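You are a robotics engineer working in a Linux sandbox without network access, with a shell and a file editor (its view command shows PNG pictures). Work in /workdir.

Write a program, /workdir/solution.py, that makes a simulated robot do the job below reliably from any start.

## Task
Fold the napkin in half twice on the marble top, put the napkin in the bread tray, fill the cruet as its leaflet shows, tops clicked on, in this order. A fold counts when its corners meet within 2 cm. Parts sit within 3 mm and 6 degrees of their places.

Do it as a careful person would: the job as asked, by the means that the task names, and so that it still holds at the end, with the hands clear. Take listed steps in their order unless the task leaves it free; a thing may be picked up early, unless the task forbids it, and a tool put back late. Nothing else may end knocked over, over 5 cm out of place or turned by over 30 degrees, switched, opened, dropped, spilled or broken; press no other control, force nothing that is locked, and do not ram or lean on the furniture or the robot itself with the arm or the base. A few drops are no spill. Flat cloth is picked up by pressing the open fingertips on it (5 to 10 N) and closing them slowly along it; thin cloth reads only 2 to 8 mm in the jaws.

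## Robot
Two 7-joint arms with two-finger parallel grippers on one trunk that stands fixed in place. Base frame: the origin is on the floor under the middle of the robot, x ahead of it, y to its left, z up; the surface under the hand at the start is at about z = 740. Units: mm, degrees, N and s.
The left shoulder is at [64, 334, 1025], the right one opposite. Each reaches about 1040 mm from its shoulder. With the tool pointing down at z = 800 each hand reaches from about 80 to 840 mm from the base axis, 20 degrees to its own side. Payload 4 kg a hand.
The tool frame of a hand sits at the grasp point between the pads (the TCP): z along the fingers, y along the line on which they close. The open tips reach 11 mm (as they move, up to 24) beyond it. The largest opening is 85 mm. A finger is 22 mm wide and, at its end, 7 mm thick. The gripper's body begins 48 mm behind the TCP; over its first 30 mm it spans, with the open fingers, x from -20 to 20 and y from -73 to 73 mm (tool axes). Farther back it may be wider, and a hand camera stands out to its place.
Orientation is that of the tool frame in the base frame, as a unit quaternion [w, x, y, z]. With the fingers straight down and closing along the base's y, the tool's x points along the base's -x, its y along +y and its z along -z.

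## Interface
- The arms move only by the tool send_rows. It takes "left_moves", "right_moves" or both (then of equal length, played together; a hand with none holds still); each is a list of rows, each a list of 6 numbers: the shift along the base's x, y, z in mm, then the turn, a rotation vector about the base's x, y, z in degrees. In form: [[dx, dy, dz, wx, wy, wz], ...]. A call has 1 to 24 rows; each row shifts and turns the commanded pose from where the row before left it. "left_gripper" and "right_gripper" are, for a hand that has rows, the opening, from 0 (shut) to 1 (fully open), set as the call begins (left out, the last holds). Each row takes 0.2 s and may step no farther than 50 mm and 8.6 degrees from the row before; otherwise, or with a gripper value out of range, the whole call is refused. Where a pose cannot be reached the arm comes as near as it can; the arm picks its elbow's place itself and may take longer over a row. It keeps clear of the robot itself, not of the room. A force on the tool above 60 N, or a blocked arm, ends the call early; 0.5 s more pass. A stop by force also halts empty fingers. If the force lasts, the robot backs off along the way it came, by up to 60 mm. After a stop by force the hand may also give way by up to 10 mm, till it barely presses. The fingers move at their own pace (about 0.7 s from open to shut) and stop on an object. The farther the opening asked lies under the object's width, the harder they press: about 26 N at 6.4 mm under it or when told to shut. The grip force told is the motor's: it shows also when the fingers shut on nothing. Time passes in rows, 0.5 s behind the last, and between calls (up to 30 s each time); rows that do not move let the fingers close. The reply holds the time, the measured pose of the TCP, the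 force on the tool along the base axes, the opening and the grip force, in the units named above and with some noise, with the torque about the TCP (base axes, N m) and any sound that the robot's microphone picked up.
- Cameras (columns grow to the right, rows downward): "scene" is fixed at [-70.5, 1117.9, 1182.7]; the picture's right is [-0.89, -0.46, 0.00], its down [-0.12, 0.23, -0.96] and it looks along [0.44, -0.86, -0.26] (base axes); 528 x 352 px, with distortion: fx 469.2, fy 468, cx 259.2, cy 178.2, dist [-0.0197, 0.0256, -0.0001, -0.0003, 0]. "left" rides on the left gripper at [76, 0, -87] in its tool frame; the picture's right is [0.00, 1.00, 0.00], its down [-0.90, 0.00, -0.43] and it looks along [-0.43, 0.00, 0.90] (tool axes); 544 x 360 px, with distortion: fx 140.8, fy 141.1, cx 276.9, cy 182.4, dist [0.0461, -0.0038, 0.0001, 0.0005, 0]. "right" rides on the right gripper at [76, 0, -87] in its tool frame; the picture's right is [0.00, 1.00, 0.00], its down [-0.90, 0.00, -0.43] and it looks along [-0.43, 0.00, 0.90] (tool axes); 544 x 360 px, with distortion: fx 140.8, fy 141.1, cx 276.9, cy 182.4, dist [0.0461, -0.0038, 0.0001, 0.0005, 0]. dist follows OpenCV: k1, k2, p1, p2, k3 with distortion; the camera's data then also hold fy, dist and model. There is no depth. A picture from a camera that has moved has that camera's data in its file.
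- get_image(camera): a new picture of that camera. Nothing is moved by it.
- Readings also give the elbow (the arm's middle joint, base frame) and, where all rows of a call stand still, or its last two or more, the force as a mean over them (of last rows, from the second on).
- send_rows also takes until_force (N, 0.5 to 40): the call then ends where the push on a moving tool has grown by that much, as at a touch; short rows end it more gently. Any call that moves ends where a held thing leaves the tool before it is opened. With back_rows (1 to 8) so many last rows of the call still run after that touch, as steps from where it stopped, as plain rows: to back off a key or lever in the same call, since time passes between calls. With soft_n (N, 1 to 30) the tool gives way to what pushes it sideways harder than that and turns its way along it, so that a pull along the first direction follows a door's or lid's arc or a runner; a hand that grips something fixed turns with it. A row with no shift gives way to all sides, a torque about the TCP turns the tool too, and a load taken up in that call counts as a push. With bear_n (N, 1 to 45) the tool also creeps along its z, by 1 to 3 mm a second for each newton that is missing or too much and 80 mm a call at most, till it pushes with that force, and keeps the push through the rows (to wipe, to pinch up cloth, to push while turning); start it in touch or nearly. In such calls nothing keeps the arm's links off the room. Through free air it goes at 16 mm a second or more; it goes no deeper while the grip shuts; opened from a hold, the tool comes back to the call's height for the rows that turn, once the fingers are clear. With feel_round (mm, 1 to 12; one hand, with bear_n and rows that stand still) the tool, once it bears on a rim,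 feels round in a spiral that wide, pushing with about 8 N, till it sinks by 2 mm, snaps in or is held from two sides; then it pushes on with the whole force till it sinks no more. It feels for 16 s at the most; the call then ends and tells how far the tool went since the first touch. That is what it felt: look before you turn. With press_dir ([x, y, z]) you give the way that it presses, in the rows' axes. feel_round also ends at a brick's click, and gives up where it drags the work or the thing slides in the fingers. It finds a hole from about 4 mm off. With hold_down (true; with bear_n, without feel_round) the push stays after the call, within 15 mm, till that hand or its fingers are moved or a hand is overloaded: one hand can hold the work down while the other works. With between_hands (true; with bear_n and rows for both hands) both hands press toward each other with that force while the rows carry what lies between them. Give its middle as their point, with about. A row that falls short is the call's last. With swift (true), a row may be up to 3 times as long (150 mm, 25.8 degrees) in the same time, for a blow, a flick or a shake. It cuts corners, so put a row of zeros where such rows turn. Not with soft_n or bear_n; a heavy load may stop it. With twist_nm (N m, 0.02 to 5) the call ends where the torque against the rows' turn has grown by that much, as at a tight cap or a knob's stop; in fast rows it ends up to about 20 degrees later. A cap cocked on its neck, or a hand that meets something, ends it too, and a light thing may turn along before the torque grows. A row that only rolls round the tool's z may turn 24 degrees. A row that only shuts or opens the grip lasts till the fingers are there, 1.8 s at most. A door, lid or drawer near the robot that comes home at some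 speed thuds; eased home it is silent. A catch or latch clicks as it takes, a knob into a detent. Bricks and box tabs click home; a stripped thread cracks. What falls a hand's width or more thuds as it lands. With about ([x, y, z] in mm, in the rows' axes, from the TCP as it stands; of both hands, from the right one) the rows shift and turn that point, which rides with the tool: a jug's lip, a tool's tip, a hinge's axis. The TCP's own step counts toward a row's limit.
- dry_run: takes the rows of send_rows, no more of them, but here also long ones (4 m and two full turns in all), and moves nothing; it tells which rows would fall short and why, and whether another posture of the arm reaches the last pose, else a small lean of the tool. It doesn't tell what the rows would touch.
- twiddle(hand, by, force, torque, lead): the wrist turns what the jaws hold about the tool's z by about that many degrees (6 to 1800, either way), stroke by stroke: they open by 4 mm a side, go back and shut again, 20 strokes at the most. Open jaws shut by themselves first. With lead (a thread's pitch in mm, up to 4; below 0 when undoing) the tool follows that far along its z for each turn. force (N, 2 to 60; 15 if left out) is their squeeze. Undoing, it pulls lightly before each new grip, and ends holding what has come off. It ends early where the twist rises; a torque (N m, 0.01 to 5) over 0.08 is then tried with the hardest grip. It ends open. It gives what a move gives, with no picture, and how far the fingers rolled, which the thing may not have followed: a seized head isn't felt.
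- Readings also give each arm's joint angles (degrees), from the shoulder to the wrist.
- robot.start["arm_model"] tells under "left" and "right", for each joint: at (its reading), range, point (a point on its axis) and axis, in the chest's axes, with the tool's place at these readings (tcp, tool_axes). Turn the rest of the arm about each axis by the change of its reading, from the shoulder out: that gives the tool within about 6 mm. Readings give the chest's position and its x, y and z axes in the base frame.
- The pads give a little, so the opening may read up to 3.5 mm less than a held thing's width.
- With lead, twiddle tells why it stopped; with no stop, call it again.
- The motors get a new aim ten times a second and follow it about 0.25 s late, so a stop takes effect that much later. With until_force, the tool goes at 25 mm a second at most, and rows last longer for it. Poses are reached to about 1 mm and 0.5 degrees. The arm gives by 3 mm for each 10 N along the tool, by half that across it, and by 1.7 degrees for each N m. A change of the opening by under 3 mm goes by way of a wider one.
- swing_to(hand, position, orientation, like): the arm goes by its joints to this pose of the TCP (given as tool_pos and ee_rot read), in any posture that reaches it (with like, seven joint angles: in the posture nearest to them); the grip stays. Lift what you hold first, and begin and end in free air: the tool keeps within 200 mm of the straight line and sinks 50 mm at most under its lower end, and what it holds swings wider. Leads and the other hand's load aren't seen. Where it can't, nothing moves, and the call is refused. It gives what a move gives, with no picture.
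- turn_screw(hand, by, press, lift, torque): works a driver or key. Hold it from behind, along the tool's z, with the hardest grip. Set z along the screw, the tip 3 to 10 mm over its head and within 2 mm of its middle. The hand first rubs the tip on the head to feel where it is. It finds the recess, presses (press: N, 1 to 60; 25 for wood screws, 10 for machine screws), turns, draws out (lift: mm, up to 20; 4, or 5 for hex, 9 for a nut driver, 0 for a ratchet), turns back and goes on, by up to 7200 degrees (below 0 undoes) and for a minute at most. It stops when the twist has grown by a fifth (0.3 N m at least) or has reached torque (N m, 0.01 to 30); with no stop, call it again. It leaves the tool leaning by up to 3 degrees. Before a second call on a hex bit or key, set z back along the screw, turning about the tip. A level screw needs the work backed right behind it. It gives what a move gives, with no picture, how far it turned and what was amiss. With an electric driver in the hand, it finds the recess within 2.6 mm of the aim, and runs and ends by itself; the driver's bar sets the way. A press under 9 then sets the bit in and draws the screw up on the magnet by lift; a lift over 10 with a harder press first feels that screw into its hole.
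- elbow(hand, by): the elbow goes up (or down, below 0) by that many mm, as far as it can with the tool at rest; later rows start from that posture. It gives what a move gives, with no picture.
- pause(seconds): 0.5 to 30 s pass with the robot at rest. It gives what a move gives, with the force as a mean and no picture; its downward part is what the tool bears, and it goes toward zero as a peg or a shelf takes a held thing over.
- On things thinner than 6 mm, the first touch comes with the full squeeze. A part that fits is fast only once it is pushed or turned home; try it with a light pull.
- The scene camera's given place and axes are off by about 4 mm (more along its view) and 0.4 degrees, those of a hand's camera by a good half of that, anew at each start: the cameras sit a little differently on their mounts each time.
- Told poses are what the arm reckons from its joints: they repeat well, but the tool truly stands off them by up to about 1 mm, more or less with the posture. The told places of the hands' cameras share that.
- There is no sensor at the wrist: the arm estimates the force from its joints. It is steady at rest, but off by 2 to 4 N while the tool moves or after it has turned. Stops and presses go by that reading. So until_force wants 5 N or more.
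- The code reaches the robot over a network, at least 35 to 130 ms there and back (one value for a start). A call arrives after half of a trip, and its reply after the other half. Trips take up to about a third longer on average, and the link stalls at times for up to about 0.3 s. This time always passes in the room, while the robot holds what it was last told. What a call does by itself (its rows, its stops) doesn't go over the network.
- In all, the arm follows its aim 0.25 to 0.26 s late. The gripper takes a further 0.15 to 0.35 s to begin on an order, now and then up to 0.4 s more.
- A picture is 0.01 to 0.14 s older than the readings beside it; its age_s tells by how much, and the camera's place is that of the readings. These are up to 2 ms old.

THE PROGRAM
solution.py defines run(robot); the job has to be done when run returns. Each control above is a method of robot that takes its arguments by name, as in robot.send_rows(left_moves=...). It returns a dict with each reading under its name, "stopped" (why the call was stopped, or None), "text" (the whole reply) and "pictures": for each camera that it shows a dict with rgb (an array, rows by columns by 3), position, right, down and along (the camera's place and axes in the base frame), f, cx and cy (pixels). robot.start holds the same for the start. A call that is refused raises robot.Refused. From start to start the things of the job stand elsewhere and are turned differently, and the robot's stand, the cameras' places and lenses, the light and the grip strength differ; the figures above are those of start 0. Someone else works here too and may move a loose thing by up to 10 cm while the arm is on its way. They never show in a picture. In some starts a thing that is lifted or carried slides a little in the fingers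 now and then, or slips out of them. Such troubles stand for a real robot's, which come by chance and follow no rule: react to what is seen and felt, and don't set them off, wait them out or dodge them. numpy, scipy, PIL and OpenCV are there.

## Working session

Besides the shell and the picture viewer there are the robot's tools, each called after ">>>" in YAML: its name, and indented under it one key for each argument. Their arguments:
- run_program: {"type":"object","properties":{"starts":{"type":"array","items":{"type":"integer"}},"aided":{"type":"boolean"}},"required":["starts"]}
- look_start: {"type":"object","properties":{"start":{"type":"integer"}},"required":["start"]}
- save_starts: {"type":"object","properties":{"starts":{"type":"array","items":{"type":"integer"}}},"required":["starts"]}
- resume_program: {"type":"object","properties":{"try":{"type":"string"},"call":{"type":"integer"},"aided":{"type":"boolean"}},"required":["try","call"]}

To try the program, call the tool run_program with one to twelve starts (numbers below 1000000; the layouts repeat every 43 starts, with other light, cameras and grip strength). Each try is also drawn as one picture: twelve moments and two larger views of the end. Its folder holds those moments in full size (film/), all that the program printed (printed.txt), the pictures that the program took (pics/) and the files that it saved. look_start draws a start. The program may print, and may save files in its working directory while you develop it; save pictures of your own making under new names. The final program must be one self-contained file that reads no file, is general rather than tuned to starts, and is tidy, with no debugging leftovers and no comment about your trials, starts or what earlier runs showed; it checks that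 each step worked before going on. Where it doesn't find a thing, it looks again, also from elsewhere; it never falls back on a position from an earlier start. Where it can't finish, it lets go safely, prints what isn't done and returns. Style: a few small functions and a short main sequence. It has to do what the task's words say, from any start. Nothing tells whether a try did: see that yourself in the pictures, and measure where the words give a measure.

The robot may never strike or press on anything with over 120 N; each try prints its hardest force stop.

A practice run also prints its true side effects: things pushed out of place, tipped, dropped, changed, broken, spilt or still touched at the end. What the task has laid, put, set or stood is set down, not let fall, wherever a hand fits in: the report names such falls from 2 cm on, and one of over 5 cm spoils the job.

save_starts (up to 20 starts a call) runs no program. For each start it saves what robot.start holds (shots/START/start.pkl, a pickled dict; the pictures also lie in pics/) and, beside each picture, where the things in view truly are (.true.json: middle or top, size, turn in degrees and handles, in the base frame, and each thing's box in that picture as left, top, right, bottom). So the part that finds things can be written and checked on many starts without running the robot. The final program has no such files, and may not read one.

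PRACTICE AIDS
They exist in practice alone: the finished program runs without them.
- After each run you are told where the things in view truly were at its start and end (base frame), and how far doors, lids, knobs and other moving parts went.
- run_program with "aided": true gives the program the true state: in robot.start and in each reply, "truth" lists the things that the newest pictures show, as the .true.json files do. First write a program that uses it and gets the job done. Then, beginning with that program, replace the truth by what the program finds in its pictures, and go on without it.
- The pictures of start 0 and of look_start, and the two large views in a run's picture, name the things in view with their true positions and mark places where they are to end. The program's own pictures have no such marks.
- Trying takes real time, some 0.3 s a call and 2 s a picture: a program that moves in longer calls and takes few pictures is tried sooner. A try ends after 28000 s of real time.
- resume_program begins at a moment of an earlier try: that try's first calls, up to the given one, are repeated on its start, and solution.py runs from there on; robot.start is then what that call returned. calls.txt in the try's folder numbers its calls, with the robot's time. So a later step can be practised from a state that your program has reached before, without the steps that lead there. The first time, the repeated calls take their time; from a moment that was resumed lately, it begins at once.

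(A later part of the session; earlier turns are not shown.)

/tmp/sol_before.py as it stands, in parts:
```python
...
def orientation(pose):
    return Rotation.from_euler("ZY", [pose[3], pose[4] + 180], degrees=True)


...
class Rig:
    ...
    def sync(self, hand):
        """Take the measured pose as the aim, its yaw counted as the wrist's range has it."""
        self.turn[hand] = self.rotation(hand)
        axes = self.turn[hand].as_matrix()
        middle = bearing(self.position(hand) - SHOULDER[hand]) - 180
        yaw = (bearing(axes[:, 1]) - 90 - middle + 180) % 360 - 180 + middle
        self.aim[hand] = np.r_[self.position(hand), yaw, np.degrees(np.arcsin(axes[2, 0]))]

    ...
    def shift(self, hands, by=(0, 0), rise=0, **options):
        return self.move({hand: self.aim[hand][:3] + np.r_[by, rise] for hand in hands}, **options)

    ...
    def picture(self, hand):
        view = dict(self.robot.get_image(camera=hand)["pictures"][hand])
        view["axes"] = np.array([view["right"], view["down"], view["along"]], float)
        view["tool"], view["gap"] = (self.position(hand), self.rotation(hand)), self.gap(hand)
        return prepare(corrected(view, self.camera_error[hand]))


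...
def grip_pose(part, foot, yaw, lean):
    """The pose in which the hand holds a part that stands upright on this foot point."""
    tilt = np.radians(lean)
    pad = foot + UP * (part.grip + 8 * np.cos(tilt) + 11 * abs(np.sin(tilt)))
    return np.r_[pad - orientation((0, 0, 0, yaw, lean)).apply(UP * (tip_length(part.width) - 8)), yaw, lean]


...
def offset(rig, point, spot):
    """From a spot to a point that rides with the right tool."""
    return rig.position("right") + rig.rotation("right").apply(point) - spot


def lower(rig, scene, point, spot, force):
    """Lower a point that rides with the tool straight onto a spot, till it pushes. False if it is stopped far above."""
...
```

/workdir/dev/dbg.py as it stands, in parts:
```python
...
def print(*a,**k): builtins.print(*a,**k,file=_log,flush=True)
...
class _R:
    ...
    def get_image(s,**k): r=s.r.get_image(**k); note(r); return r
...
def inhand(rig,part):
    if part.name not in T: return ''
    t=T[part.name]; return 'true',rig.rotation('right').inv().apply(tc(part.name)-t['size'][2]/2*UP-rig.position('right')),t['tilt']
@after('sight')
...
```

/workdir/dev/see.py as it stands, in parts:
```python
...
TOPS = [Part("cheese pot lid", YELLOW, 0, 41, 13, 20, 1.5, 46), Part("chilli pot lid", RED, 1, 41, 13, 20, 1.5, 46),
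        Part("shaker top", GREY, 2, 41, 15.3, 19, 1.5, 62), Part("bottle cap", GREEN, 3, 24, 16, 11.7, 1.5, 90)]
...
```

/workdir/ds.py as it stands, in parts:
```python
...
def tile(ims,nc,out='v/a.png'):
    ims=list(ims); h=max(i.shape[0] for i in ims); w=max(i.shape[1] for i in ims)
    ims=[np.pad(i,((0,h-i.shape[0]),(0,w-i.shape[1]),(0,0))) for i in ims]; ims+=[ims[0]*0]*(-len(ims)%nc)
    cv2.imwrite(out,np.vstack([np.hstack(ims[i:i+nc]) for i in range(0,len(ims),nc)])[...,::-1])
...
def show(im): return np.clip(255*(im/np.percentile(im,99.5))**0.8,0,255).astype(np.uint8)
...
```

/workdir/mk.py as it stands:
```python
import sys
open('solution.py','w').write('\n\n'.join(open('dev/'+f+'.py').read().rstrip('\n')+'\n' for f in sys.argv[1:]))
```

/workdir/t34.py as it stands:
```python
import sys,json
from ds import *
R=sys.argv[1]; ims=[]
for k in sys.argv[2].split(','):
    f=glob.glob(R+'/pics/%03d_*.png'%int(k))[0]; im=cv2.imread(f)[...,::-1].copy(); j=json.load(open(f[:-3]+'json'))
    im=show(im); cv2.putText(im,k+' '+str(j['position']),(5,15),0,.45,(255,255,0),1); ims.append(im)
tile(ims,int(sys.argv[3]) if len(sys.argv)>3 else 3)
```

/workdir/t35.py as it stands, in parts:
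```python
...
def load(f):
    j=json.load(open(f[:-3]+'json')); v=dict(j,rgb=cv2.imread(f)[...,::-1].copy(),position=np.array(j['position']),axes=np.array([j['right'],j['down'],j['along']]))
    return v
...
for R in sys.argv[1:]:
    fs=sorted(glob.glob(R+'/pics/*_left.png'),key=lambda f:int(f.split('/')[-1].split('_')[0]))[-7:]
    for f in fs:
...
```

```bash
cd /workdir && cat > t39.py <<'E'
import sys,json
from ds import *
ims=[]
for R in sys.argv[1:]:
    fs=sorted(glob.glob(R+'/pics/*_left.png'),key=lambda f:int(f.split('/')[-1].split('_')[0]))
    n=[int(f.split('/')[-1].split('_')[0]) for f in fs]
    c=[k for k in range(1,len(n)-1) if n[k]-n[k-1]>8 and n[k+1]-n[k]>6]
    f=fs[c[-1]]; j=json.load(open(f[:-3]+'json'))
    im=show(cv2.imread(f)[...,::-1].copy()); cv2.putText(im,R[-4:]+' '+f.split('/')[-1]+str(np.round(j['position'])),(5,15),0,.45,(255,255,0),1); ims.append(im)
tile(ims,3)
E
python3 t39.py runs/057_start10{48,54,44,45,46,47,49,50,51}; cat dev/dbg.py; cat dev/x10.py
```

```text
# ---- dev hooks
import pickle,time,functools,os,builtins
_log=open('log.txt','w')
def print(*a,**k): builtins.print(*a,**k,file=_log,flush=True)
np.set_printoptions(precision=1,suppress=True,linewidth=200)
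T={}; _n=[0]; RG=[None]
_call,_pic,_init=Rig.call,Rig.picture,Rig.__init__
def note(r):
    for t in r.get('truth') or []: T[t['name']]=t
def call(s,c,**k):
    r=_call(s,c,**k); note(r)
    if r['stopped'] and 'as was asked' not in r['stopped'] and 'it sank' not in r['stopped']: print('  #STOP',r['clock'],r['stopped'][8:130],r['right_tool_pos'])
    for l in r['text'].split('\n'):
        if not l.startswith(('left','right','clock','chest','truth','stop','hardest','head pan')): print('  #TXT',r['clock'],l[:200])
    return r
def pic(s,h):
    v=_pic(s,h); _n[0]+=1
    pickle.dump(({k:x for k,x in v.items() if k not in('tone','free')},dict(T),h,s.state['clock']),open(f'p{_n[0]:03d}.pkl','wb'))
    return v
class _R:
    def __init__(s,r): s.r=r; s.start=r.start; s.Refused=r.Refused
    def __getattr__(s,n): return getattr(s.r,n)
    def get_image(s,**k): r=s.r.get_image(**k); note(r); return r
def init(s,robot): _init(s,_R(robot)); note(robot.start); RG[0]=s
Rig.call,Rig.picture,Rig.__init__=call,pic,init
def after(name):
    def deco(f):
        g=globals()[name]
        def w(*a,**k):
            r=g(*a,**k)
            try: f(r,*a,**k)
            except Exception as e: print('  #dbg',name,repr(e))
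            return r
        globals()[name]=w
    return deco
def now(): return '%3d p%02d'%(RG[0].state['clock'],_n[0])
def tc(n): return np.array(T[n]['centre']) if n in T else np.full(3,np.nan)
def own(): return np.array(T['napkin']['own_corners'])
def naperr(turn,pairs):
    if 'napkin' not in T: return ''
    c=own(); M=np.array([np.r_[heading(turn),0],np.r_[heading(turn+90),0],UP])
    return [np.round(M@(c[i]-c[j])).astype(int).tolist() for i,j in pairs],'max',int(max(np.linalg.norm(c[i]-c[j]) for i,j in (pairs if len(pairs)==2 else [(i,j) for i in range(4) for j in range(i)]))),T['napkin']['top_z'],T['napkin']['lies_open']
P4=((1,2),(0,2),(3,2))
@after('calibrate')
def _(r,views,sightings,known=None): print(now(),'cal',np.round(r,2).tolist(),'nan',int(np.isnan(sightings).sum()/3))
@after('take_stock')
def _(r,scene,views): print(now(),'survey',[('%.1f'%distance(scene.loose[p],tc(p.name)) if p in scene.loose else p.name) for p in VESSELS+TOPS if p not in scene.seated],'stand %.1f'%distance(scene.wells.mean(0),tc('cruet stand')))
@after('overview')
def _(r,rig,scene,hand): print(now(),'overview',hand,'sides',distance(scene.napkin,np.roll(scene.napkin,-1,0)),'turn %.1f'%scene.napkin_turn)
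@after('pinch')
def _(r,rig,poses,*a): print(now(),'pinch',r,[rig.gap(h) for h in poses])
@after('fold')
def _(r,rig,scene,way,pull=0): print(now(),'FOLD pull',pull,*naperr(scene.napkin_turn,((0,3),(1,2)) if way.turn==0 else P4))
@after('draw_into_tray')
def _(r,rig,scene): print(now(),'TRAY',rig.aim['left'][3:],*naperr(rig.aim['left'][3]+135,P4),'off',tc('napkin')[:2]-tc('bread tray')[:2])
@after('find_tray')
def _(r,rig,scene): print(now(),'tray',r[0]-tc('bread tray')[:2],(r[1]-T['tray']['yaw']+45)%90-45 if T else '')
@after('plan')
def _(r,scene,part,goal,spared): print(now(),'plan',part.name,r,'room %.0f %.0f'%(best_yaw(scene,part,scene.loose[part],r[0],spared)[0],best_yaw(scene,part,goal,r[0],spared)[0]))
@after('pinpoint')
def _(r,view,part,foot,reach=8,least=0):
    if reach<10: print('     pin',part.name,'%.2f'%match([view],part,foot,reach,.4)[1].max(),None if r is None else (r[:2]-foot[:2],(r-tc(part.name))[:2] if part.name in T else ''))
@after('pick')
def _(r,rig,scene,part,*a): PART[0]=part; print(now(),'pick',r,rig.gap('right'),*inhand(rig,part))
PART=[None]
def inhand(rig,part):
    if part.name not in T: return ''
    t=T[part.name]; return 'true',rig.rotation('right').inv().apply(tc(part.name)-t['size'][2]/2*UP-rig.position('right')),t['tilt']
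@after('sight')
def _(r,rig,scene,part): print(now(),'sight',*inhand(rig,part))
@after('lower')
def _(r,rig,scene,point,spot,force): print(now(),'lower',r,force,offset(rig,point,spot),rig.state['right_contact_force'],*inhand(rig,PART[0]))
@after('insert')
def _(r,rig,scene,part,held,foot): print(now(),'insert',r,offset(rig,held,foot),*inhand(rig,part))
@after('click')
def _(r,rig,scene,part,foot,snaps): t=T[part.name]; print(now(),'PRESS' if rig.gap('right')<5 else 'click',r,t['foot_top_z'],t['tilt'])
@after('let_go')
def _(r,rig,scene,part):
    if part.name in T: t=T[part.name]; print(now(),'LEFT',part.name,t['centre'],t['foot_top_z'],t['tilt'])
@after('fit')
def _(r,rig,scene,part): print(now(),'FIT',part.name,r)
START=int(os.getcwd().split('start')[-1].split('_')[0])
_tr=open('trace.txt','w'); _call2=Rig.call; _k=[0]
def call2(s,c,**k):
    r=_call2(s,c,**k)
    h='right' if 'right_moves' in k or k.get('hand')=='right' else 'left'
    builtins.print('%.1f'%r['clock'],c[:5],h[0],len(k.get(h+'_moves',[])),{a:b for a,b in k.items() if not a.endswith(('moves','hand','like','position','orientation'))},np.array(r[h+'_tool_pos']),s.aim.get(h,np.zeros(5))[3:],'F',np.array(r[h+'_contact_force']),'E',np.array(r[h+'_elbow']).astype(int),'J',np.array(r[h+'_joint angles']).astype(int),'g',r[h+'_finger_gap'],(r['stopped'] or '')[:110],file=_tr,flush=True)
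    return r
Rig.call=call2

@after('find_square')
def _(r,views,centre,reach,z,*a):
    if z==TRAY_TOP and np.all(np.array(reach)==110): print(now(),'RELOOK %.2f'%r[1],r[0]-tc('bread tray')[:2])
@after('tray_gap')
def _(r,*a): print(now(),'gap %.0f'%r)

@after('lying_grip')
def _(r,scene,part,foot,axis): print(now(),'GRIP',r[0].width,r[1:],'axis',axis,'room %.0f'%scene.room(grip_pose(r[0],foot,*r[1:]),r[0].width+16))
@after('fetch')
def _(r,rig,scene,part,*a): t=T[part.name]; print(now(),'FETCH',r,t['centre'],t['yaw'],t['tilt'],a[-1])
@after('shows_mouth')
def _(r,view,part,mouth,angle): print(now(),'MOUTH',r)
@after('find_lying')
def _(r,views,part,*a): t=T[part.name]; print(now(),'LYING',part.name,'err',None if r[0] is None else (r[0]-t['centre'])[:2],r[1],t['yaw'],t['tilt'],t['centre'])
@after('stand_up')
def _(r,rig,scene,part,views): t=T[part.name]; print(now(),'STOOD',part in scene.loose,t['centre'],t['tilt'],scene.loose.get(part))
def fill_cruet(rig,scene): pass
```

View /workdir/v/a.png

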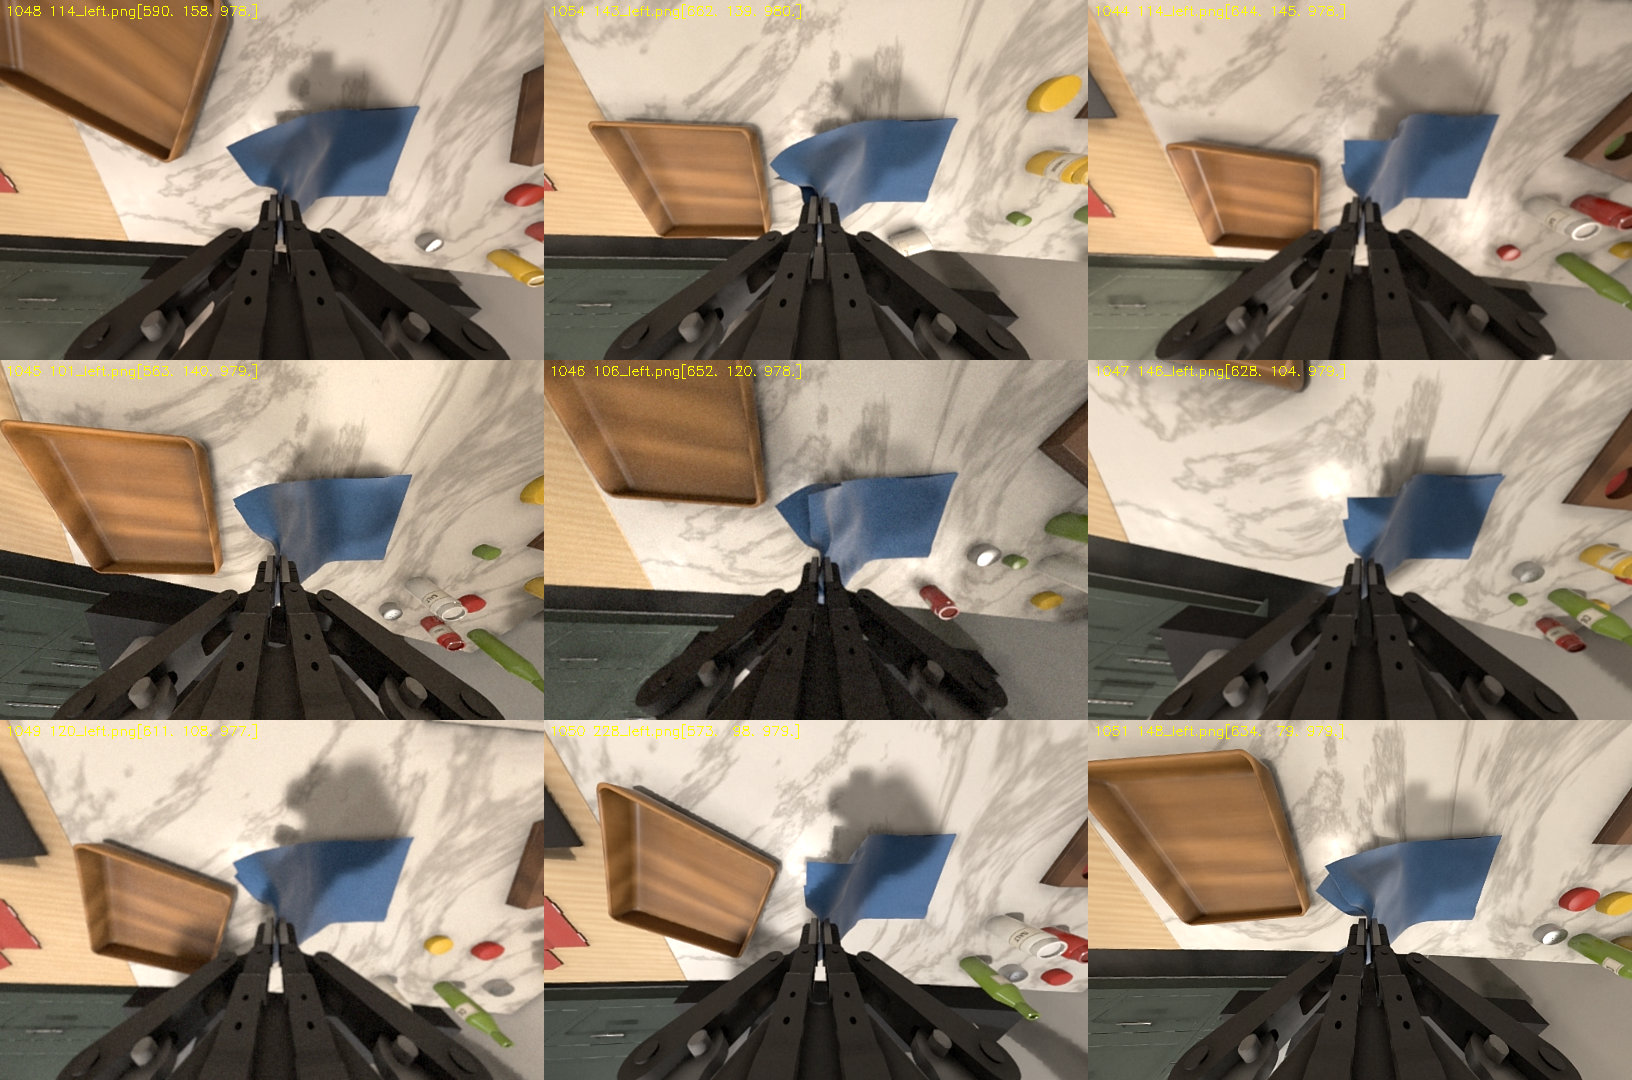

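```bash
cd /workdir && python3 t34.py runs/057_start1048 274,277,286,381,384,392,578,584,586 3; cat dev/x9.py | head -60; grep -h "FOLD" runs/0[3-5]*/log.txt 2>/dev/null | awk '{for(i=1;i<=NF;i++) if($i=="max") print $(i+1)}' | sort -n | uniq -c | tail -12; grep -H "FOLD" runs/0*/log.txt | awk '{for(i=1;i<=NF;i++) if($i=="max" && $(i+1)>35) print}' | cut -c1-170 | tail -30
```

```text
T={}
import cv2
IM=[]
def look(rig,tag='',turn=0):
    r=rig.robot.get_image(camera='left')
    for t in r['truth']: T[t['name']]=t
    c=np.array(T['napkin']['own_corners']); M=np.array([np.r_[heading(turn),0],np.r_[heading(turn+90),0],UP])
    print(tag,[np.round(M@(c[i]-c[2])).astype(int).tolist() for i in (0,3)],'hand',np.round(M@(rig.position('left')-c[2])).astype(int),'top',T['napkin']['top_z'],'c2',c[2,:2],'gap',rig.gap('left'))
    IM.append(r['pictures']['left']['rgb'][60:300,120:420])
    return c
def run(robot):
    rig=Rig(robot)
    for h in BOTH: rig.sync(h)
    way=FOLDS[1]; turn=rig.aim['left'][3]+90; along,left=heading(turn),heading(turn+90); insets=dict(way.hands); t=turn+90
    c=look(rig,'held',t)
    cloth=find_cloth([rig.picture('left')]); cloth=cloth[(cloth-rig.aim['left'][:2])@along>90]
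    goal=corner(cloth,turn)+(-70+way.aside)*left-way.short*along
    lay_down(rig,{'left':goal},way.release); look(rig,'laid',t)
    rig.shift(insets,rows=3,gap=way.sweep_gap); look(rig,'open',t)
    rig.level(insets,way.sweep_height+tip_length(way.sweep_gap),rows=2); look(rig,'down',t)
    for k in range(3): rig.shift(insets,14*along,rows=3); look(rig,'sweep',t)
    rig.shift(insets,rise=30,rows=3); rig.level(insets,900); look(rig,'end',t)
    cv2.imwrite('seq.png',np.vstack([np.hstack(IM[:4]),np.hstack(IM[4:8])])[...,::-1])
      5 12
      7 13
      1 14
      3 15
      3 16
      1 18
      2 19
      1 26
      1 99
      1 123
      1 124
      1 292
runs/025_start11/log.txt:105 p18 FOLD pull 0 [[-86, 41, -4], [-123, 62, 4]] max 137 758.0 0.58
runs/025_start11/log.txt:147 p22 FOLD pull 0 [[-102, 104, 2], [-1, 38, 1], [8, 282, 4]] max 282 779.0 0.32
runs/025_start7/log.txt:140 p22 FOLD pull 0 [[-2, 1, 1], [12, 5, 6], [26, 24, 6]] max 36 758.0 0.29
runs/025_start9/log.txt:158 p24 FOLD pull 0 [[-1, 3, 1], [2, 4, 3], [-59, 90, 2]] max 107 763.0 0.27
runs/027_start11/log.txt: 90 p12 FOLD pull 20 [[-76, 45, 11], [-116, 82, 5]] max 141 760.0 0.56
runs/027_start11/log.txt:131 p15 FOLD pull 0 [[-92, 73, 2], [-54, 43, 0], [21, 262, 10]] max 263 784.0 0.36
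runs/028_start11/log.txt: 96 p12 FOLD pull 10 [[-73, 36, -4], [-125, 48, 2]] max 133 759.0 0.55
runs/028_start11/log.txt:134 p15 FOLD pull 0 [[-104, 70, 1], [-62, 19, 1], [15, 279, 4]] max 279 774.0 0.35
runs/032_start67/log.txt:148 p19 FOLD pull 0 [[-1, 2, 1], [1, 6, 8], [-86, 90, 2]] max 124 759.0 0.27
runs/032_start98/log.txt:164 p20 FOLD pull 0 [[-2, 2, 1], [2, 2, 4], [-68, 72, 7]] max 99 763.0 0.27
runs/034_start11/log.txt:185 p33 FOLD pull 20 [[-65, 42, 2], [-109, 57, 4]] max 123 758.0 0.55
runs/034_start11/log.txt:218 p36 FOLD pull 0 [[-83, 59, 2], [-55, 56, 8], [3, 292, 4]] max 292 780.0 0.38
```

View /workdir/v/a.png

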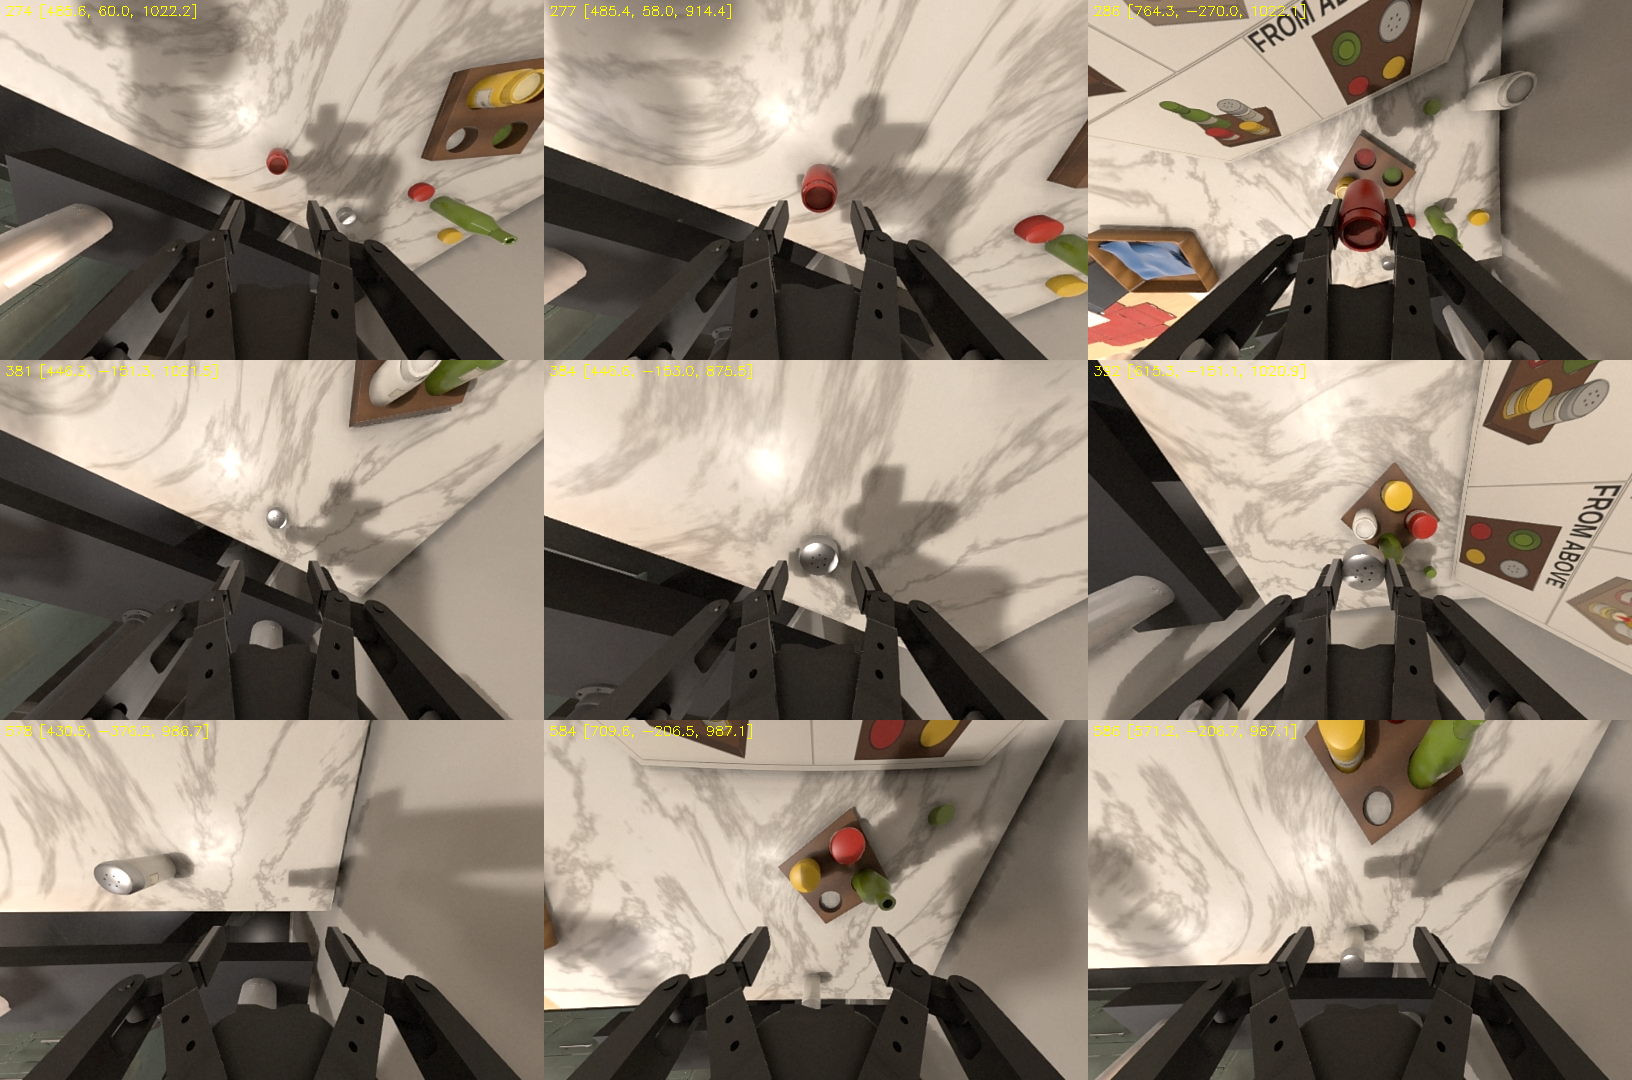

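```bash
cd /workdir && cat > cn.py <<'E'
import sys,glob
R=sys.argv[1]
fs=sorted([f.split('/')[-1] for f in glob.glob(R+'/pics/*.png') if not f.split('/')[-1].startswith('000')],key=lambda f:int(f.split('_')[0]))
cs=[l.split()[0] for l in open(R+'/calls.txt') if 'get_image' in l]
print(len(fs),len(cs))
for f,c in zip(fs,cs):
    if len(sys.argv)<3 or f.split('_')[0].lstrip('0') in sys.argv[2].split(','): print(f,c)
E
python3 cn.py runs/057_start1048 101,114,381,384,392; python3 cn.py runs/057_start1054 130,143; cat dev/core.py | sed -n 1,260p
```

```text
109 109
101_left.png 84
114_left.png 95
381_right.png 341
384_right.png 344
392_right.png 351
102 102
130_left.png 108
143_left.png 119
"""Fold the napkin twice, lay it in the bread tray, fill the cruet and click its tops on.

Lengths are in mm and angles in degrees, in the base frame. A pose is (x, y, z, yaw, lean):
the tool points down, is turned by yaw and leans about the line on which its fingers close.
"""
from collections import namedtuple
from contextlib import suppress
from functools import lru_cache
from itertools import product

import cv2
import numpy as np
from scipy.optimize import least_squares
from scipy.spatial.transform import Rotation

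TABLE, TRAVEL = 740.0, 935.0
UP = np.array([0.0, 0.0, 1.0])
BOTH = ("left", "right")
SHOULDER = {"left": np.array([64, 334, 1025]), "right": np.array([64, -334, 1025])}
HOME = {"left": (450, 300, 1000, -90, 0), "right": (450, -300, 1000, -90, 0)}
HOME_JOINTS = {"left": [4, 14, 0, 99, 0, 67, -94], "right": [4, 14, 0, 99, 0, 67, 86]}
ARM_FOLDED, ARM_REACH, HAND_LENGTH = 242, 722, 309


class GiveUp(Exception):
    """A step can't be done."""


# ---------------------------------------------------------------- motion

def heading(angle):
    """The level unit vector at this angle from the x axis."""
    return np.array([np.cos(np.radians(angle)), np.sin(np.radians(angle))])


def bearing(vector):
    return np.degrees(np.arctan2(vector[1], vector[0]))


def distance(a, b):
    """The level distance between points."""
    return np.linalg.norm(np.asarray(a)[..., :2] - np.asarray(b)[..., :2], axis=-1)


def orientation(pose):
    return Rotation.from_euler("ZY", [pose[3], pose[4] + 180], degrees=True)


def tip_length(gap):
    """How far the fingertips reach beyond the TCP at this opening."""
    return 24 - 13 * (max(gap - 10, 0) / 75) ** 2


def spare_reach(hand, pose):
    """How far the wrist stays from the outer or the inner end of its reach."""
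    span = np.linalg.norm(pose[:3] - orientation(pose).apply(HAND_LENGTH * UP) - SHOULDER[hand])
    return min(ARM_REACH - span, span - ARM_FOLDED)


def within_reach(hand, pose):
    """The pose, drawn back along x as far as the arm needs."""
    pose = np.array(pose, float)
    while spare_reach(hand, pose) < 10 and pose[0] > 300:
        pose[0] -= 5
    return pose


class Rig:
    """The robot, with the pose that each hand was last told and its latest readings."""

    def __init__(self, robot):
        self.robot, self.state = robot, robot.start
        self.aim, self.turn = {}, {}
        self.camera_error = {hand: np.zeros(6) for hand in BOTH}
        self.snaps = 0

    def call(self, control, **arguments):
        self.state = getattr(self.robot, control)(**arguments)
        self.snaps += any(line.startswith("heard") and "snap" in line for line in self.state["text"].splitlines())
        return self.state

    def position(self, hand):
        return np.array(self.state[hand + "_tool_pos"], float)

    def rotation(self, hand):
        return Rotation.from_quat(np.roll(self.state[hand + "_ee_rot"], -1))

    def gap(self, hand):
        return self.state[hand + "_finger_gap"]

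    def sync(self, hand):
        """Take the measured pose as the aim, its yaw counted as the wrist's range has it."""
        self.turn[hand] = self.rotation(hand)
        axes = self.turn[hand].as_matrix()
        middle = bearing(self.position(hand) - SHOULDER[hand]) - 180
        yaw = (bearing(axes[:, 1]) - 90 - middle + 180) % 360 - 180 + middle
        self.aim[hand] = np.r_[self.position(hand), yaw, np.degrees(np.arcsin(axes[2, 0]))]

    def swing_home(self, hand):
        self.call("swing_to", hand=hand, position=list(HOME[hand][:3]), like=HOME_JOINTS[hand],
                  orientation=np.roll(orientation(HOME[hand]).as_quat(), 1).tolist())
        self.sync(hand)

    def raise_elbow(self):
        """Bring the right elbow back up if it has sagged to a side, where it may meet the wall."""
        if abs(self.state["right_joint angles"][2]) > 25:
            with suppress(self.robot.Refused):
                self.call("elbow", hand="right", by=200)

    def follow(self, paths, gap=None, **options):
        """Take each hand through its poses, one a row. Returns why it stopped, or None."""
        for hand, poses in paths.items():
            rows = options[hand + "_moves"] = []
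            for pose in poses:
                turn = (orientation(pose) * self.turn[hand].inv()).as_rotvec(degrees=True)
                rows.append(np.r_[pose[:3] - self.aim[hand][:3], turn].tolist())
                self.aim[hand], self.turn[hand] = np.array(pose, float), orientation(pose)
            if gap is not None:
                options[hand + "_gripper"] = float(np.clip(gap / 85, 0, 1))
        stopped = self.call("send_rows", **options)["stopped"]
        for hand in paths:
            if stopped or np.any(abs(self.position(hand) - self.aim[hand][:3]) > [5, 5, 12]):
                self.sync(hand)
        return stopped

    def move(self, goals, step=40, rows=1, **options):
        """Take each hand straight to its goal; what a goal leaves out stays as it is."""
        for _ in range(5):
            ways = {hand: np.r_[goal, self.aim[hand][len(goal):]] - self.aim[hand] for hand, goal in goals.items()}
            count = max(rows, *(int(max(np.linalg.norm(way[:3]) / step, np.linalg.norm(way[3:]) / 7)) + 1
                                for way in ways.values()))
            share = np.arange(1, count + 1)[:24, None] / count
            stopped = self.follow({hand: self.aim[hand] + share * way for hand, way in ways.items()}, **options)
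            if stopped or count <= 24:
                break
        return stopped

    def go(self, hand, goal, **options):
        return self.move({hand: goal}, **options)

    def shift(self, hands, by=(0, 0), rise=0, **options):
        return self.move({hand: self.aim[hand][:3] + np.r_[by, rise] for hand in hands}, **options)

    def level(self, hands, z, **options):
        return self.move({hand: np.r_[self.aim[hand][:2], z] for hand in hands}, **options)

    def picture(self, hand):
        view = dict(self.robot.get_image(camera=hand)["pictures"][hand])
        view["axes"] = np.array([view["right"], view["down"], view["along"]], float)
        view["tool"], view["gap"] = (self.position(hand), self.rotation(hand)), self.gap(hand)
        return prepare(corrected(view, self.camera_error[hand]))
```

```bash
cd /workdir && sed -n 1,60p dev/see.py; cat > dev/x11.py <<'E'
def run(robot):
    rig=Rig(robot); RG[0]=rig
    for h in BOTH: rig.sync(h)
    rig.picture('right')
    part=[p for p in TOPS if 'shaker' in p.name][0]; PART[0]=part
    for n in ('shaker top','salt shaker','cruet stand'): print(n,T[n]['centre'],T[n]['tilt'],T[n]['foot_top_z'])
    print(rig.aim['right'],rig.gap('right'),*inhand(rig,part))
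    pose=grip_pose(part,np.array([400,-200,740.]),rig.aim['right'][3],rig.aim['right'][4])
    held=orientation(pose).inv().apply(np.array([400,-200,740.])-pose[:3]); print('nominal',held)
    class S: pass
    scene=S(); scene.front=330; scene.wall=-500
    foot=np.r_[tc('salt shaker')[:2],746+part.seat]
    lower(rig,scene,held,foot,6)
    centre=rig.aim['right'][:2].copy()
    for aside in SEARCH[:24]:
        rig.robot.get_image(camera='right')
        print(aside,offset(rig,held,foot),rig.snaps,rig.gap('right'),*inhand(rig,part),T['shaker top']['foot_top_z'],T['salt shaker']['tilt'])
        rig.shift(["right"], rise=4)
        rig.go("right", centre + aside)
        rig.shift(["right"], rise=-22, step=2.3, until_force=6)
E
python3 mk.py core see job dbg x11
```

```text
# ---------------------------------------------------------------- pictures

def corrected(view, error):
    """The view with its camera shifted and turned by this error, given in the tool's axes."""
    shift, turn = view["tool"][1].apply(np.reshape(error, (2, 3)))
    return dict(view, position=view["position"] + shift,
                axes=Rotation.from_rotvec(turn, degrees=True).apply(view["axes"]))


def project(view, points):
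    """Where these points lie in the picture, in pixels."""
    x, y, z = np.moveaxis((points - view["position"]) @ view["axes"].T, -1, 0)
    x, y = x / np.maximum(z, 1), y / np.maximum(z, 1)
    k1, k2, p1, p2, k3 = view["dist"]
    r = np.minimum(x * x + y * y, 6)
    gain = 1 + r * (k1 + r * (k2 + r * k3))
    return np.stack([view["cx"] + view["f"] * (x * gain + 2 * p1 * x * y + p2 * (r + 2 * x * x)),
                     view["cy"] + view["fy"] * (y * gain + 2 * p2 * x * y + p1 * (r + 2 * y * y))], -1)


def hand_boxes(gap):
    """The hand as boxes in the tool frame, by their spans along x, y and z; the first five can hide things."""
    half, tip = gap / 2, tip_length(gap)
    boxes = [((-11, 11), (side * half, side * (half + 9)), (tip - 42, tip)) for side in (-1, 1)]
    boxes += [((-19, 19), (side * half, side * (half / 1.5 + 45)), (-90, tip - 40)) for side in (-1, 1)]
    return boxes + [((-20, 20), (-45, 45), (-90, -48)), ((-38, 38), (-38, 38), (-140, -85)),
                    ((-64, -36), (-29, 29), (-130, -80)), ((38, 98), (-16, 16), (-140, -80)),
                    ((-45, 75), (-45, 45), (-175, -140)), ((-45, 45), (-45, 45), (-360, -175))]


def box_points(box, step):
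    sides = [np.linspace(a, b, int(abs(b - a) / step) + 2) for a, b in box]
    return np.stack(np.meshgrid(*sides), -1).reshape(-1, 3)


def prepare(view):
    """Add a mask of what the hand leaves free, and tones: log brightness, redness and blueness, white being zero."""
    free = np.pad(np.ones(np.array(view["rgb"].shape[:2]) - 4, "f4"), 2)
    position, rotation = view["tool"]
    for box in hand_boxes(view["gap"])[:5]:
        outline = project(view, position + rotation.apply(box_points(box, 30)))
        cv2.fillConvexPoly(free, cv2.convexHull(outline.astype("i4")), 0)
    log = np.log(view["rgb"].astype("f4") + 6)
    tone = np.dstack([log.mean(-1), log[..., 0] - log[..., 1], log[..., 2] - log[..., 1]])
    white = (tone[..., 0] >= np.percentile(tone[..., 0], 60)) & (np.abs(tone[..., 1:]).max(-1) < 0.35)
    return dict(view, tone=tone - np.median(tone[white], axis=0), free=cv2.erode(free, np.ones((3, 3))))


def grid(centre, reach, z, step):
    """A level grid of points, indexed [x, y]."""
    sides = [c + step * np.arange(-int(r / step), int(r / step) + 1) for c, r in zip(centre, np.broadcast_to(reach, 2))]
    return np.stack(np.meshgrid(*sides, [z], indexing="ij"), -1)[:, :, 0]


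def overlay(views, points, feature, *arguments):
    """A feature of the tones on a level grid, averaged over the views; near views count most."""
    layers, weights = [], []
    for view in views:
        pixels = project(view, points).astype("f4")
        layers.append(feature(cv2.remap(view["tone"], pixels, None, cv2.INTER_CUBIC), *arguments))
```

>>> resume_program:
  try: "057_start1048"
  call: 351
  aided: true

```text
start 1048: the program ran to its end; ended at 660 s after 101 calls; force stops 0; side effects: cr shaker is still touched; picture: runs/058_start1048/film.png
truly, at the start (base frame, mm): napkin middle [540.0, 40.0, 741.0], its own corners [[378.0, 167.0, 741.0], [406.0, -115.0, 741.0], [703.0, -94.0, 741.0], [675.0, 194.0, 741.0]], 99% lying open; marble top top [643.0, -15.0, 740.0], turned -90.0 degrees; tray top [610.0, 327.0, 745.0], turned -119.0 degrees; cruet stand middle [649.0, -234.0, 751.0], turned 125.0 degrees; oil bottle middle [509.0, -340.0, 791.0], turned 13.0 degrees; salt shaker middle [716.0, -452.0, 775.0], turned 43.0 degrees; chilli pot middle [441.0, -367.0, 767.0], turned -79.0 degrees; cheese pot middle [362.0, -353.0, 767.0], turned -81.0 degrees; bottle cap middle [732.0, -378.0, 748.0], turned 52.0 degrees; shaker top middle [381.0, -188.0, 749.0], turned 22.0 degrees; chilli pot lid middle [508.0, -276.0, 747.0], turned 173.0 degrees; cheese pot lid middle [461.0, -433.0, 747.0], turned -9.0 degrees; bread tray middle [610.0, 327.0, 757.0], turned -119.0 degrees
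truly, at the end (base frame, mm): napkin middle [647.0, 363.0, 748.0], its own corners [[694.0, 272.0, 748.0], [694.0, 273.0, 746.0], [695.0, 275.0, 746.0], [650.0, 366.0, 748.0]], 25% lying open; marble top top [643.0, -15.0, 740.0], turned -90.0 degrees; tray top [634.0, 355.0, 745.0], turned -116.0 degrees; cruet stand middle [649.0, -234.0, 751.0], turned 125.0 degrees; oil bottle middle [642.0, -281.0, 797.0], turned -21.0 degrees; salt shaker middle [601.0, -225.0, 781.0], turned -16.0 degrees; chilli pot middle [697.0, -241.0, 773.0], turned -167.0 degrees; cheese pot middle [659.0, -188.0, 773.0], turned -85.0 degrees; bottle cap middle [732.0, -378.0, 748.0], turned 52.0 degrees; shaker top middle [602.0, -225.0, 817.0], turned 69.0 degrees; chilli pot lid middle [697.0, -241.0, 799.0], turned -133.0 degrees; cheese pot lid middle [659.0, -188.0, 799.0], turned -107.0 degrees; cruet leaflet middle [879.0, -200.0, 873.0], turned -90.0 degrees; bread tray middle [634.0, 355.0, 757.0], turned -116.0 degrees; label middle [588.0, 548.0, 816.0], turned -90.0 degrees; label feeder middle [641.0, 548.0, 777.0], turned -90.0 degrees
truly, parts that move: mailer right inner wall turns from 90 (shut) to 0 (open) degrees: 0 at the start, 0 to 0 on the way, 0 at the end; mailer right lid wing turns from 90 (shut) to 0 (open) degrees: 0 at the start, 0 to 0 on the way, 0 at the end
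```

```bash
cd /workdir; cat runs/058_start1048/log.txt | cut -c1-200; grep -n "Part(" -A3 dev/see.py | head -30
```

```text
shaker top [603.0, -226.0, 915.0] 0 [906.0, 924.0]
salt shaker [603.0, -226.0, 781.0] 0 [746.0, 816.0]
cruet stand [649.0, -234.0, 751.0] 0 [740.0, 762.0]
[ 603.1 -225.7  934.1  -99.    -0.1] 40.5 true [-0.3 -0.  28.1] 0
nominal [ 0.  -0.  23.3]
582 p01 lower True 6 [ 0.5  0.2 12.7] [-0.8, 0.5, -0.3] true [-0.1  0.6 28. ] 1
[ 0.1 -0.8] [ 0.5  0.2 12.7] 0 40.5 true [-0.1  0.6 28. ] 1 [816.0, 834.0] 0
[0.6 0.8] [ 0.6 -0.7 12.6] 0 40.5 true [-0.3  0.4 27.9] 0 [816.0, 834.0] 0
[-1.1 -0.2] [ 1.   0.8 12.2] 0 40.5 true [ 0.2 -0.1 27.5] 2 [815.0, 835.0] 0
  #TXT 592.9 heard: snap
[ 1.1 -0.7] [0.1 0.  4.8] 1 40.5 true [-0.  -0.1 28.1] 1 [808.0, 827.0] 1
[-0.4  1.4] [ 0.8 -0.3  4.7] 1 40.5 true [ 0.3  0.2 28. ] 1 [808.0, 827.0] 1
[-0.7 -1.4] [0.4 1.7 4.5] 1 40.5 true [ 0.4  0.5 27.8] 1 [808.0, 827.0] 1
[1.5 0.6] [ 0.  -1.   4.7] 1 40.5 true [ 0.1  0.  28. ] 1 [808.0, 827.0] 1
[-1.6  0.7] [1.3 0.8 4.5] 1 40.5 true [ 0.3  0.6 27.8] 0 [808.0, 826.0] 0
[ 0.8 -1.7] [-0.5  1.1  4.7] 1 40.5 true [ 0.   0.5 28. ] 1 [808.0, 827.0] 1
[0.6 1.8] [ 0.1 -1.6  4.4] 1 40.5 true [ 0.5 -0.2 27.7] 0 [808.0, 826.0] 0
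[-1.7 -1. ] [1.3 1.9 4.5] 1 40.5 true [ 0.1 -0.3 27.8] 1 [808.0, 827.0] 1
[ 2.  -0.5] [-0.9 -0.6  4.5] 1 40.5 true [ 0.5 -0.2 27.8] 0 [808.0, 826.0] 0
[-1.2  1.8] [2.1 0.2 4.6] 1 40.5 true [-0.2 -0.1 27.9] 1 [808.0, 827.0] 1
[-0.3 -2.2] [0.1 1.4 4.4] 1 40.5 true [ 0.6 -0.2 27.7] 0 [808.0, 826.0] 0
[1.8 1.5] [-0.2 -1.3  4.6] 1 40.5 true [ 0.3  0.2 27.9] 1 [808.0, 827.0] 1
[-2.4  0.1] [2.  0.9 4.5] 1 40.5 true [ 0.1  0.  27.8] 1 [808.0, 827.0] 1
[ 1.7 -1.7] [-1.1  0.4  4.4] 1 40.5 true [ 0.6 -0.  27.7] 0 [808.0, 826.0] 0
[-0.1  2.5] [ 1.5 -1.2  4.6] 1 40.5 true [ 0.3  0.4 27.9] 1 [808.0, 827.0] 1
[-1.7 -2. ] [0.8 1.9 4.5] 1 40.5 true [ 0.1  0.2 27.8] 1 [808.0, 827.0] 1
[2.6 0.3] [-1.  -0.7  4.5] 1 40.5 true [-0.3 -0.  27.8] 0 [808.0, 826.0] 0
[-2.2  1.6] [ 2.6 -0.1  4.5] 1 40.5 true [ 0.2  0.4 27.8] 1 [808.0, 827.0] 1
[ 0.6 -2.7] [-1.2  1.7  4.7] 1 40.5 true [ 0.4  0.1 28. ] 1 [808.0, 827.0] 1
[1.4 2.5] [ 0.4 -1.8  4.4] 1 40.5 true [-0.3 -0.4 27.7] 1 [808.0, 826.0] 0
[-2.8 -0.9] [2.1 1.7 4.7] 1 40.5 true [ 0.3 -0.1 28. ] 1 [808.0, 827.0] 1
135:VESSELS = [Part("cheese pot", YELLOW, 0, 40, 54, 14, 20, 0), Part("chilli pot", RED, 1, 40, 54, 14, 20, 0),
136:           Part("salt shaker", GREY, 2, 40, 70, 14, 30, 0), Part("oil bottle", GREEN, 3, 40, 102, 5.2, 40, 0)]
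137:TOPS = [Part("cheese pot lid", YELLOW, 0, 41, 13, 20, 1.5, 46), Part("chilli pot lid", RED, 1, 41, 13, 20, 1.5, 46),
138:        Part("shaker top", GREY, 2, 41, 15.3, 19, 1.5, 62), Part("bottle cap", GREEN, 3, 24, 16, 11.7, 1.5, 90)]
139:WELL = Part("well", BROWN, None, 42, 14.7, 21, None, 0)
140-WELLS = np.array([-33 - 33j, -33 + 33j, 33 - 33j, 33 + 33j])  # about the stand's middle, as on the leaflet
141-SURE = 0.22
142-
```

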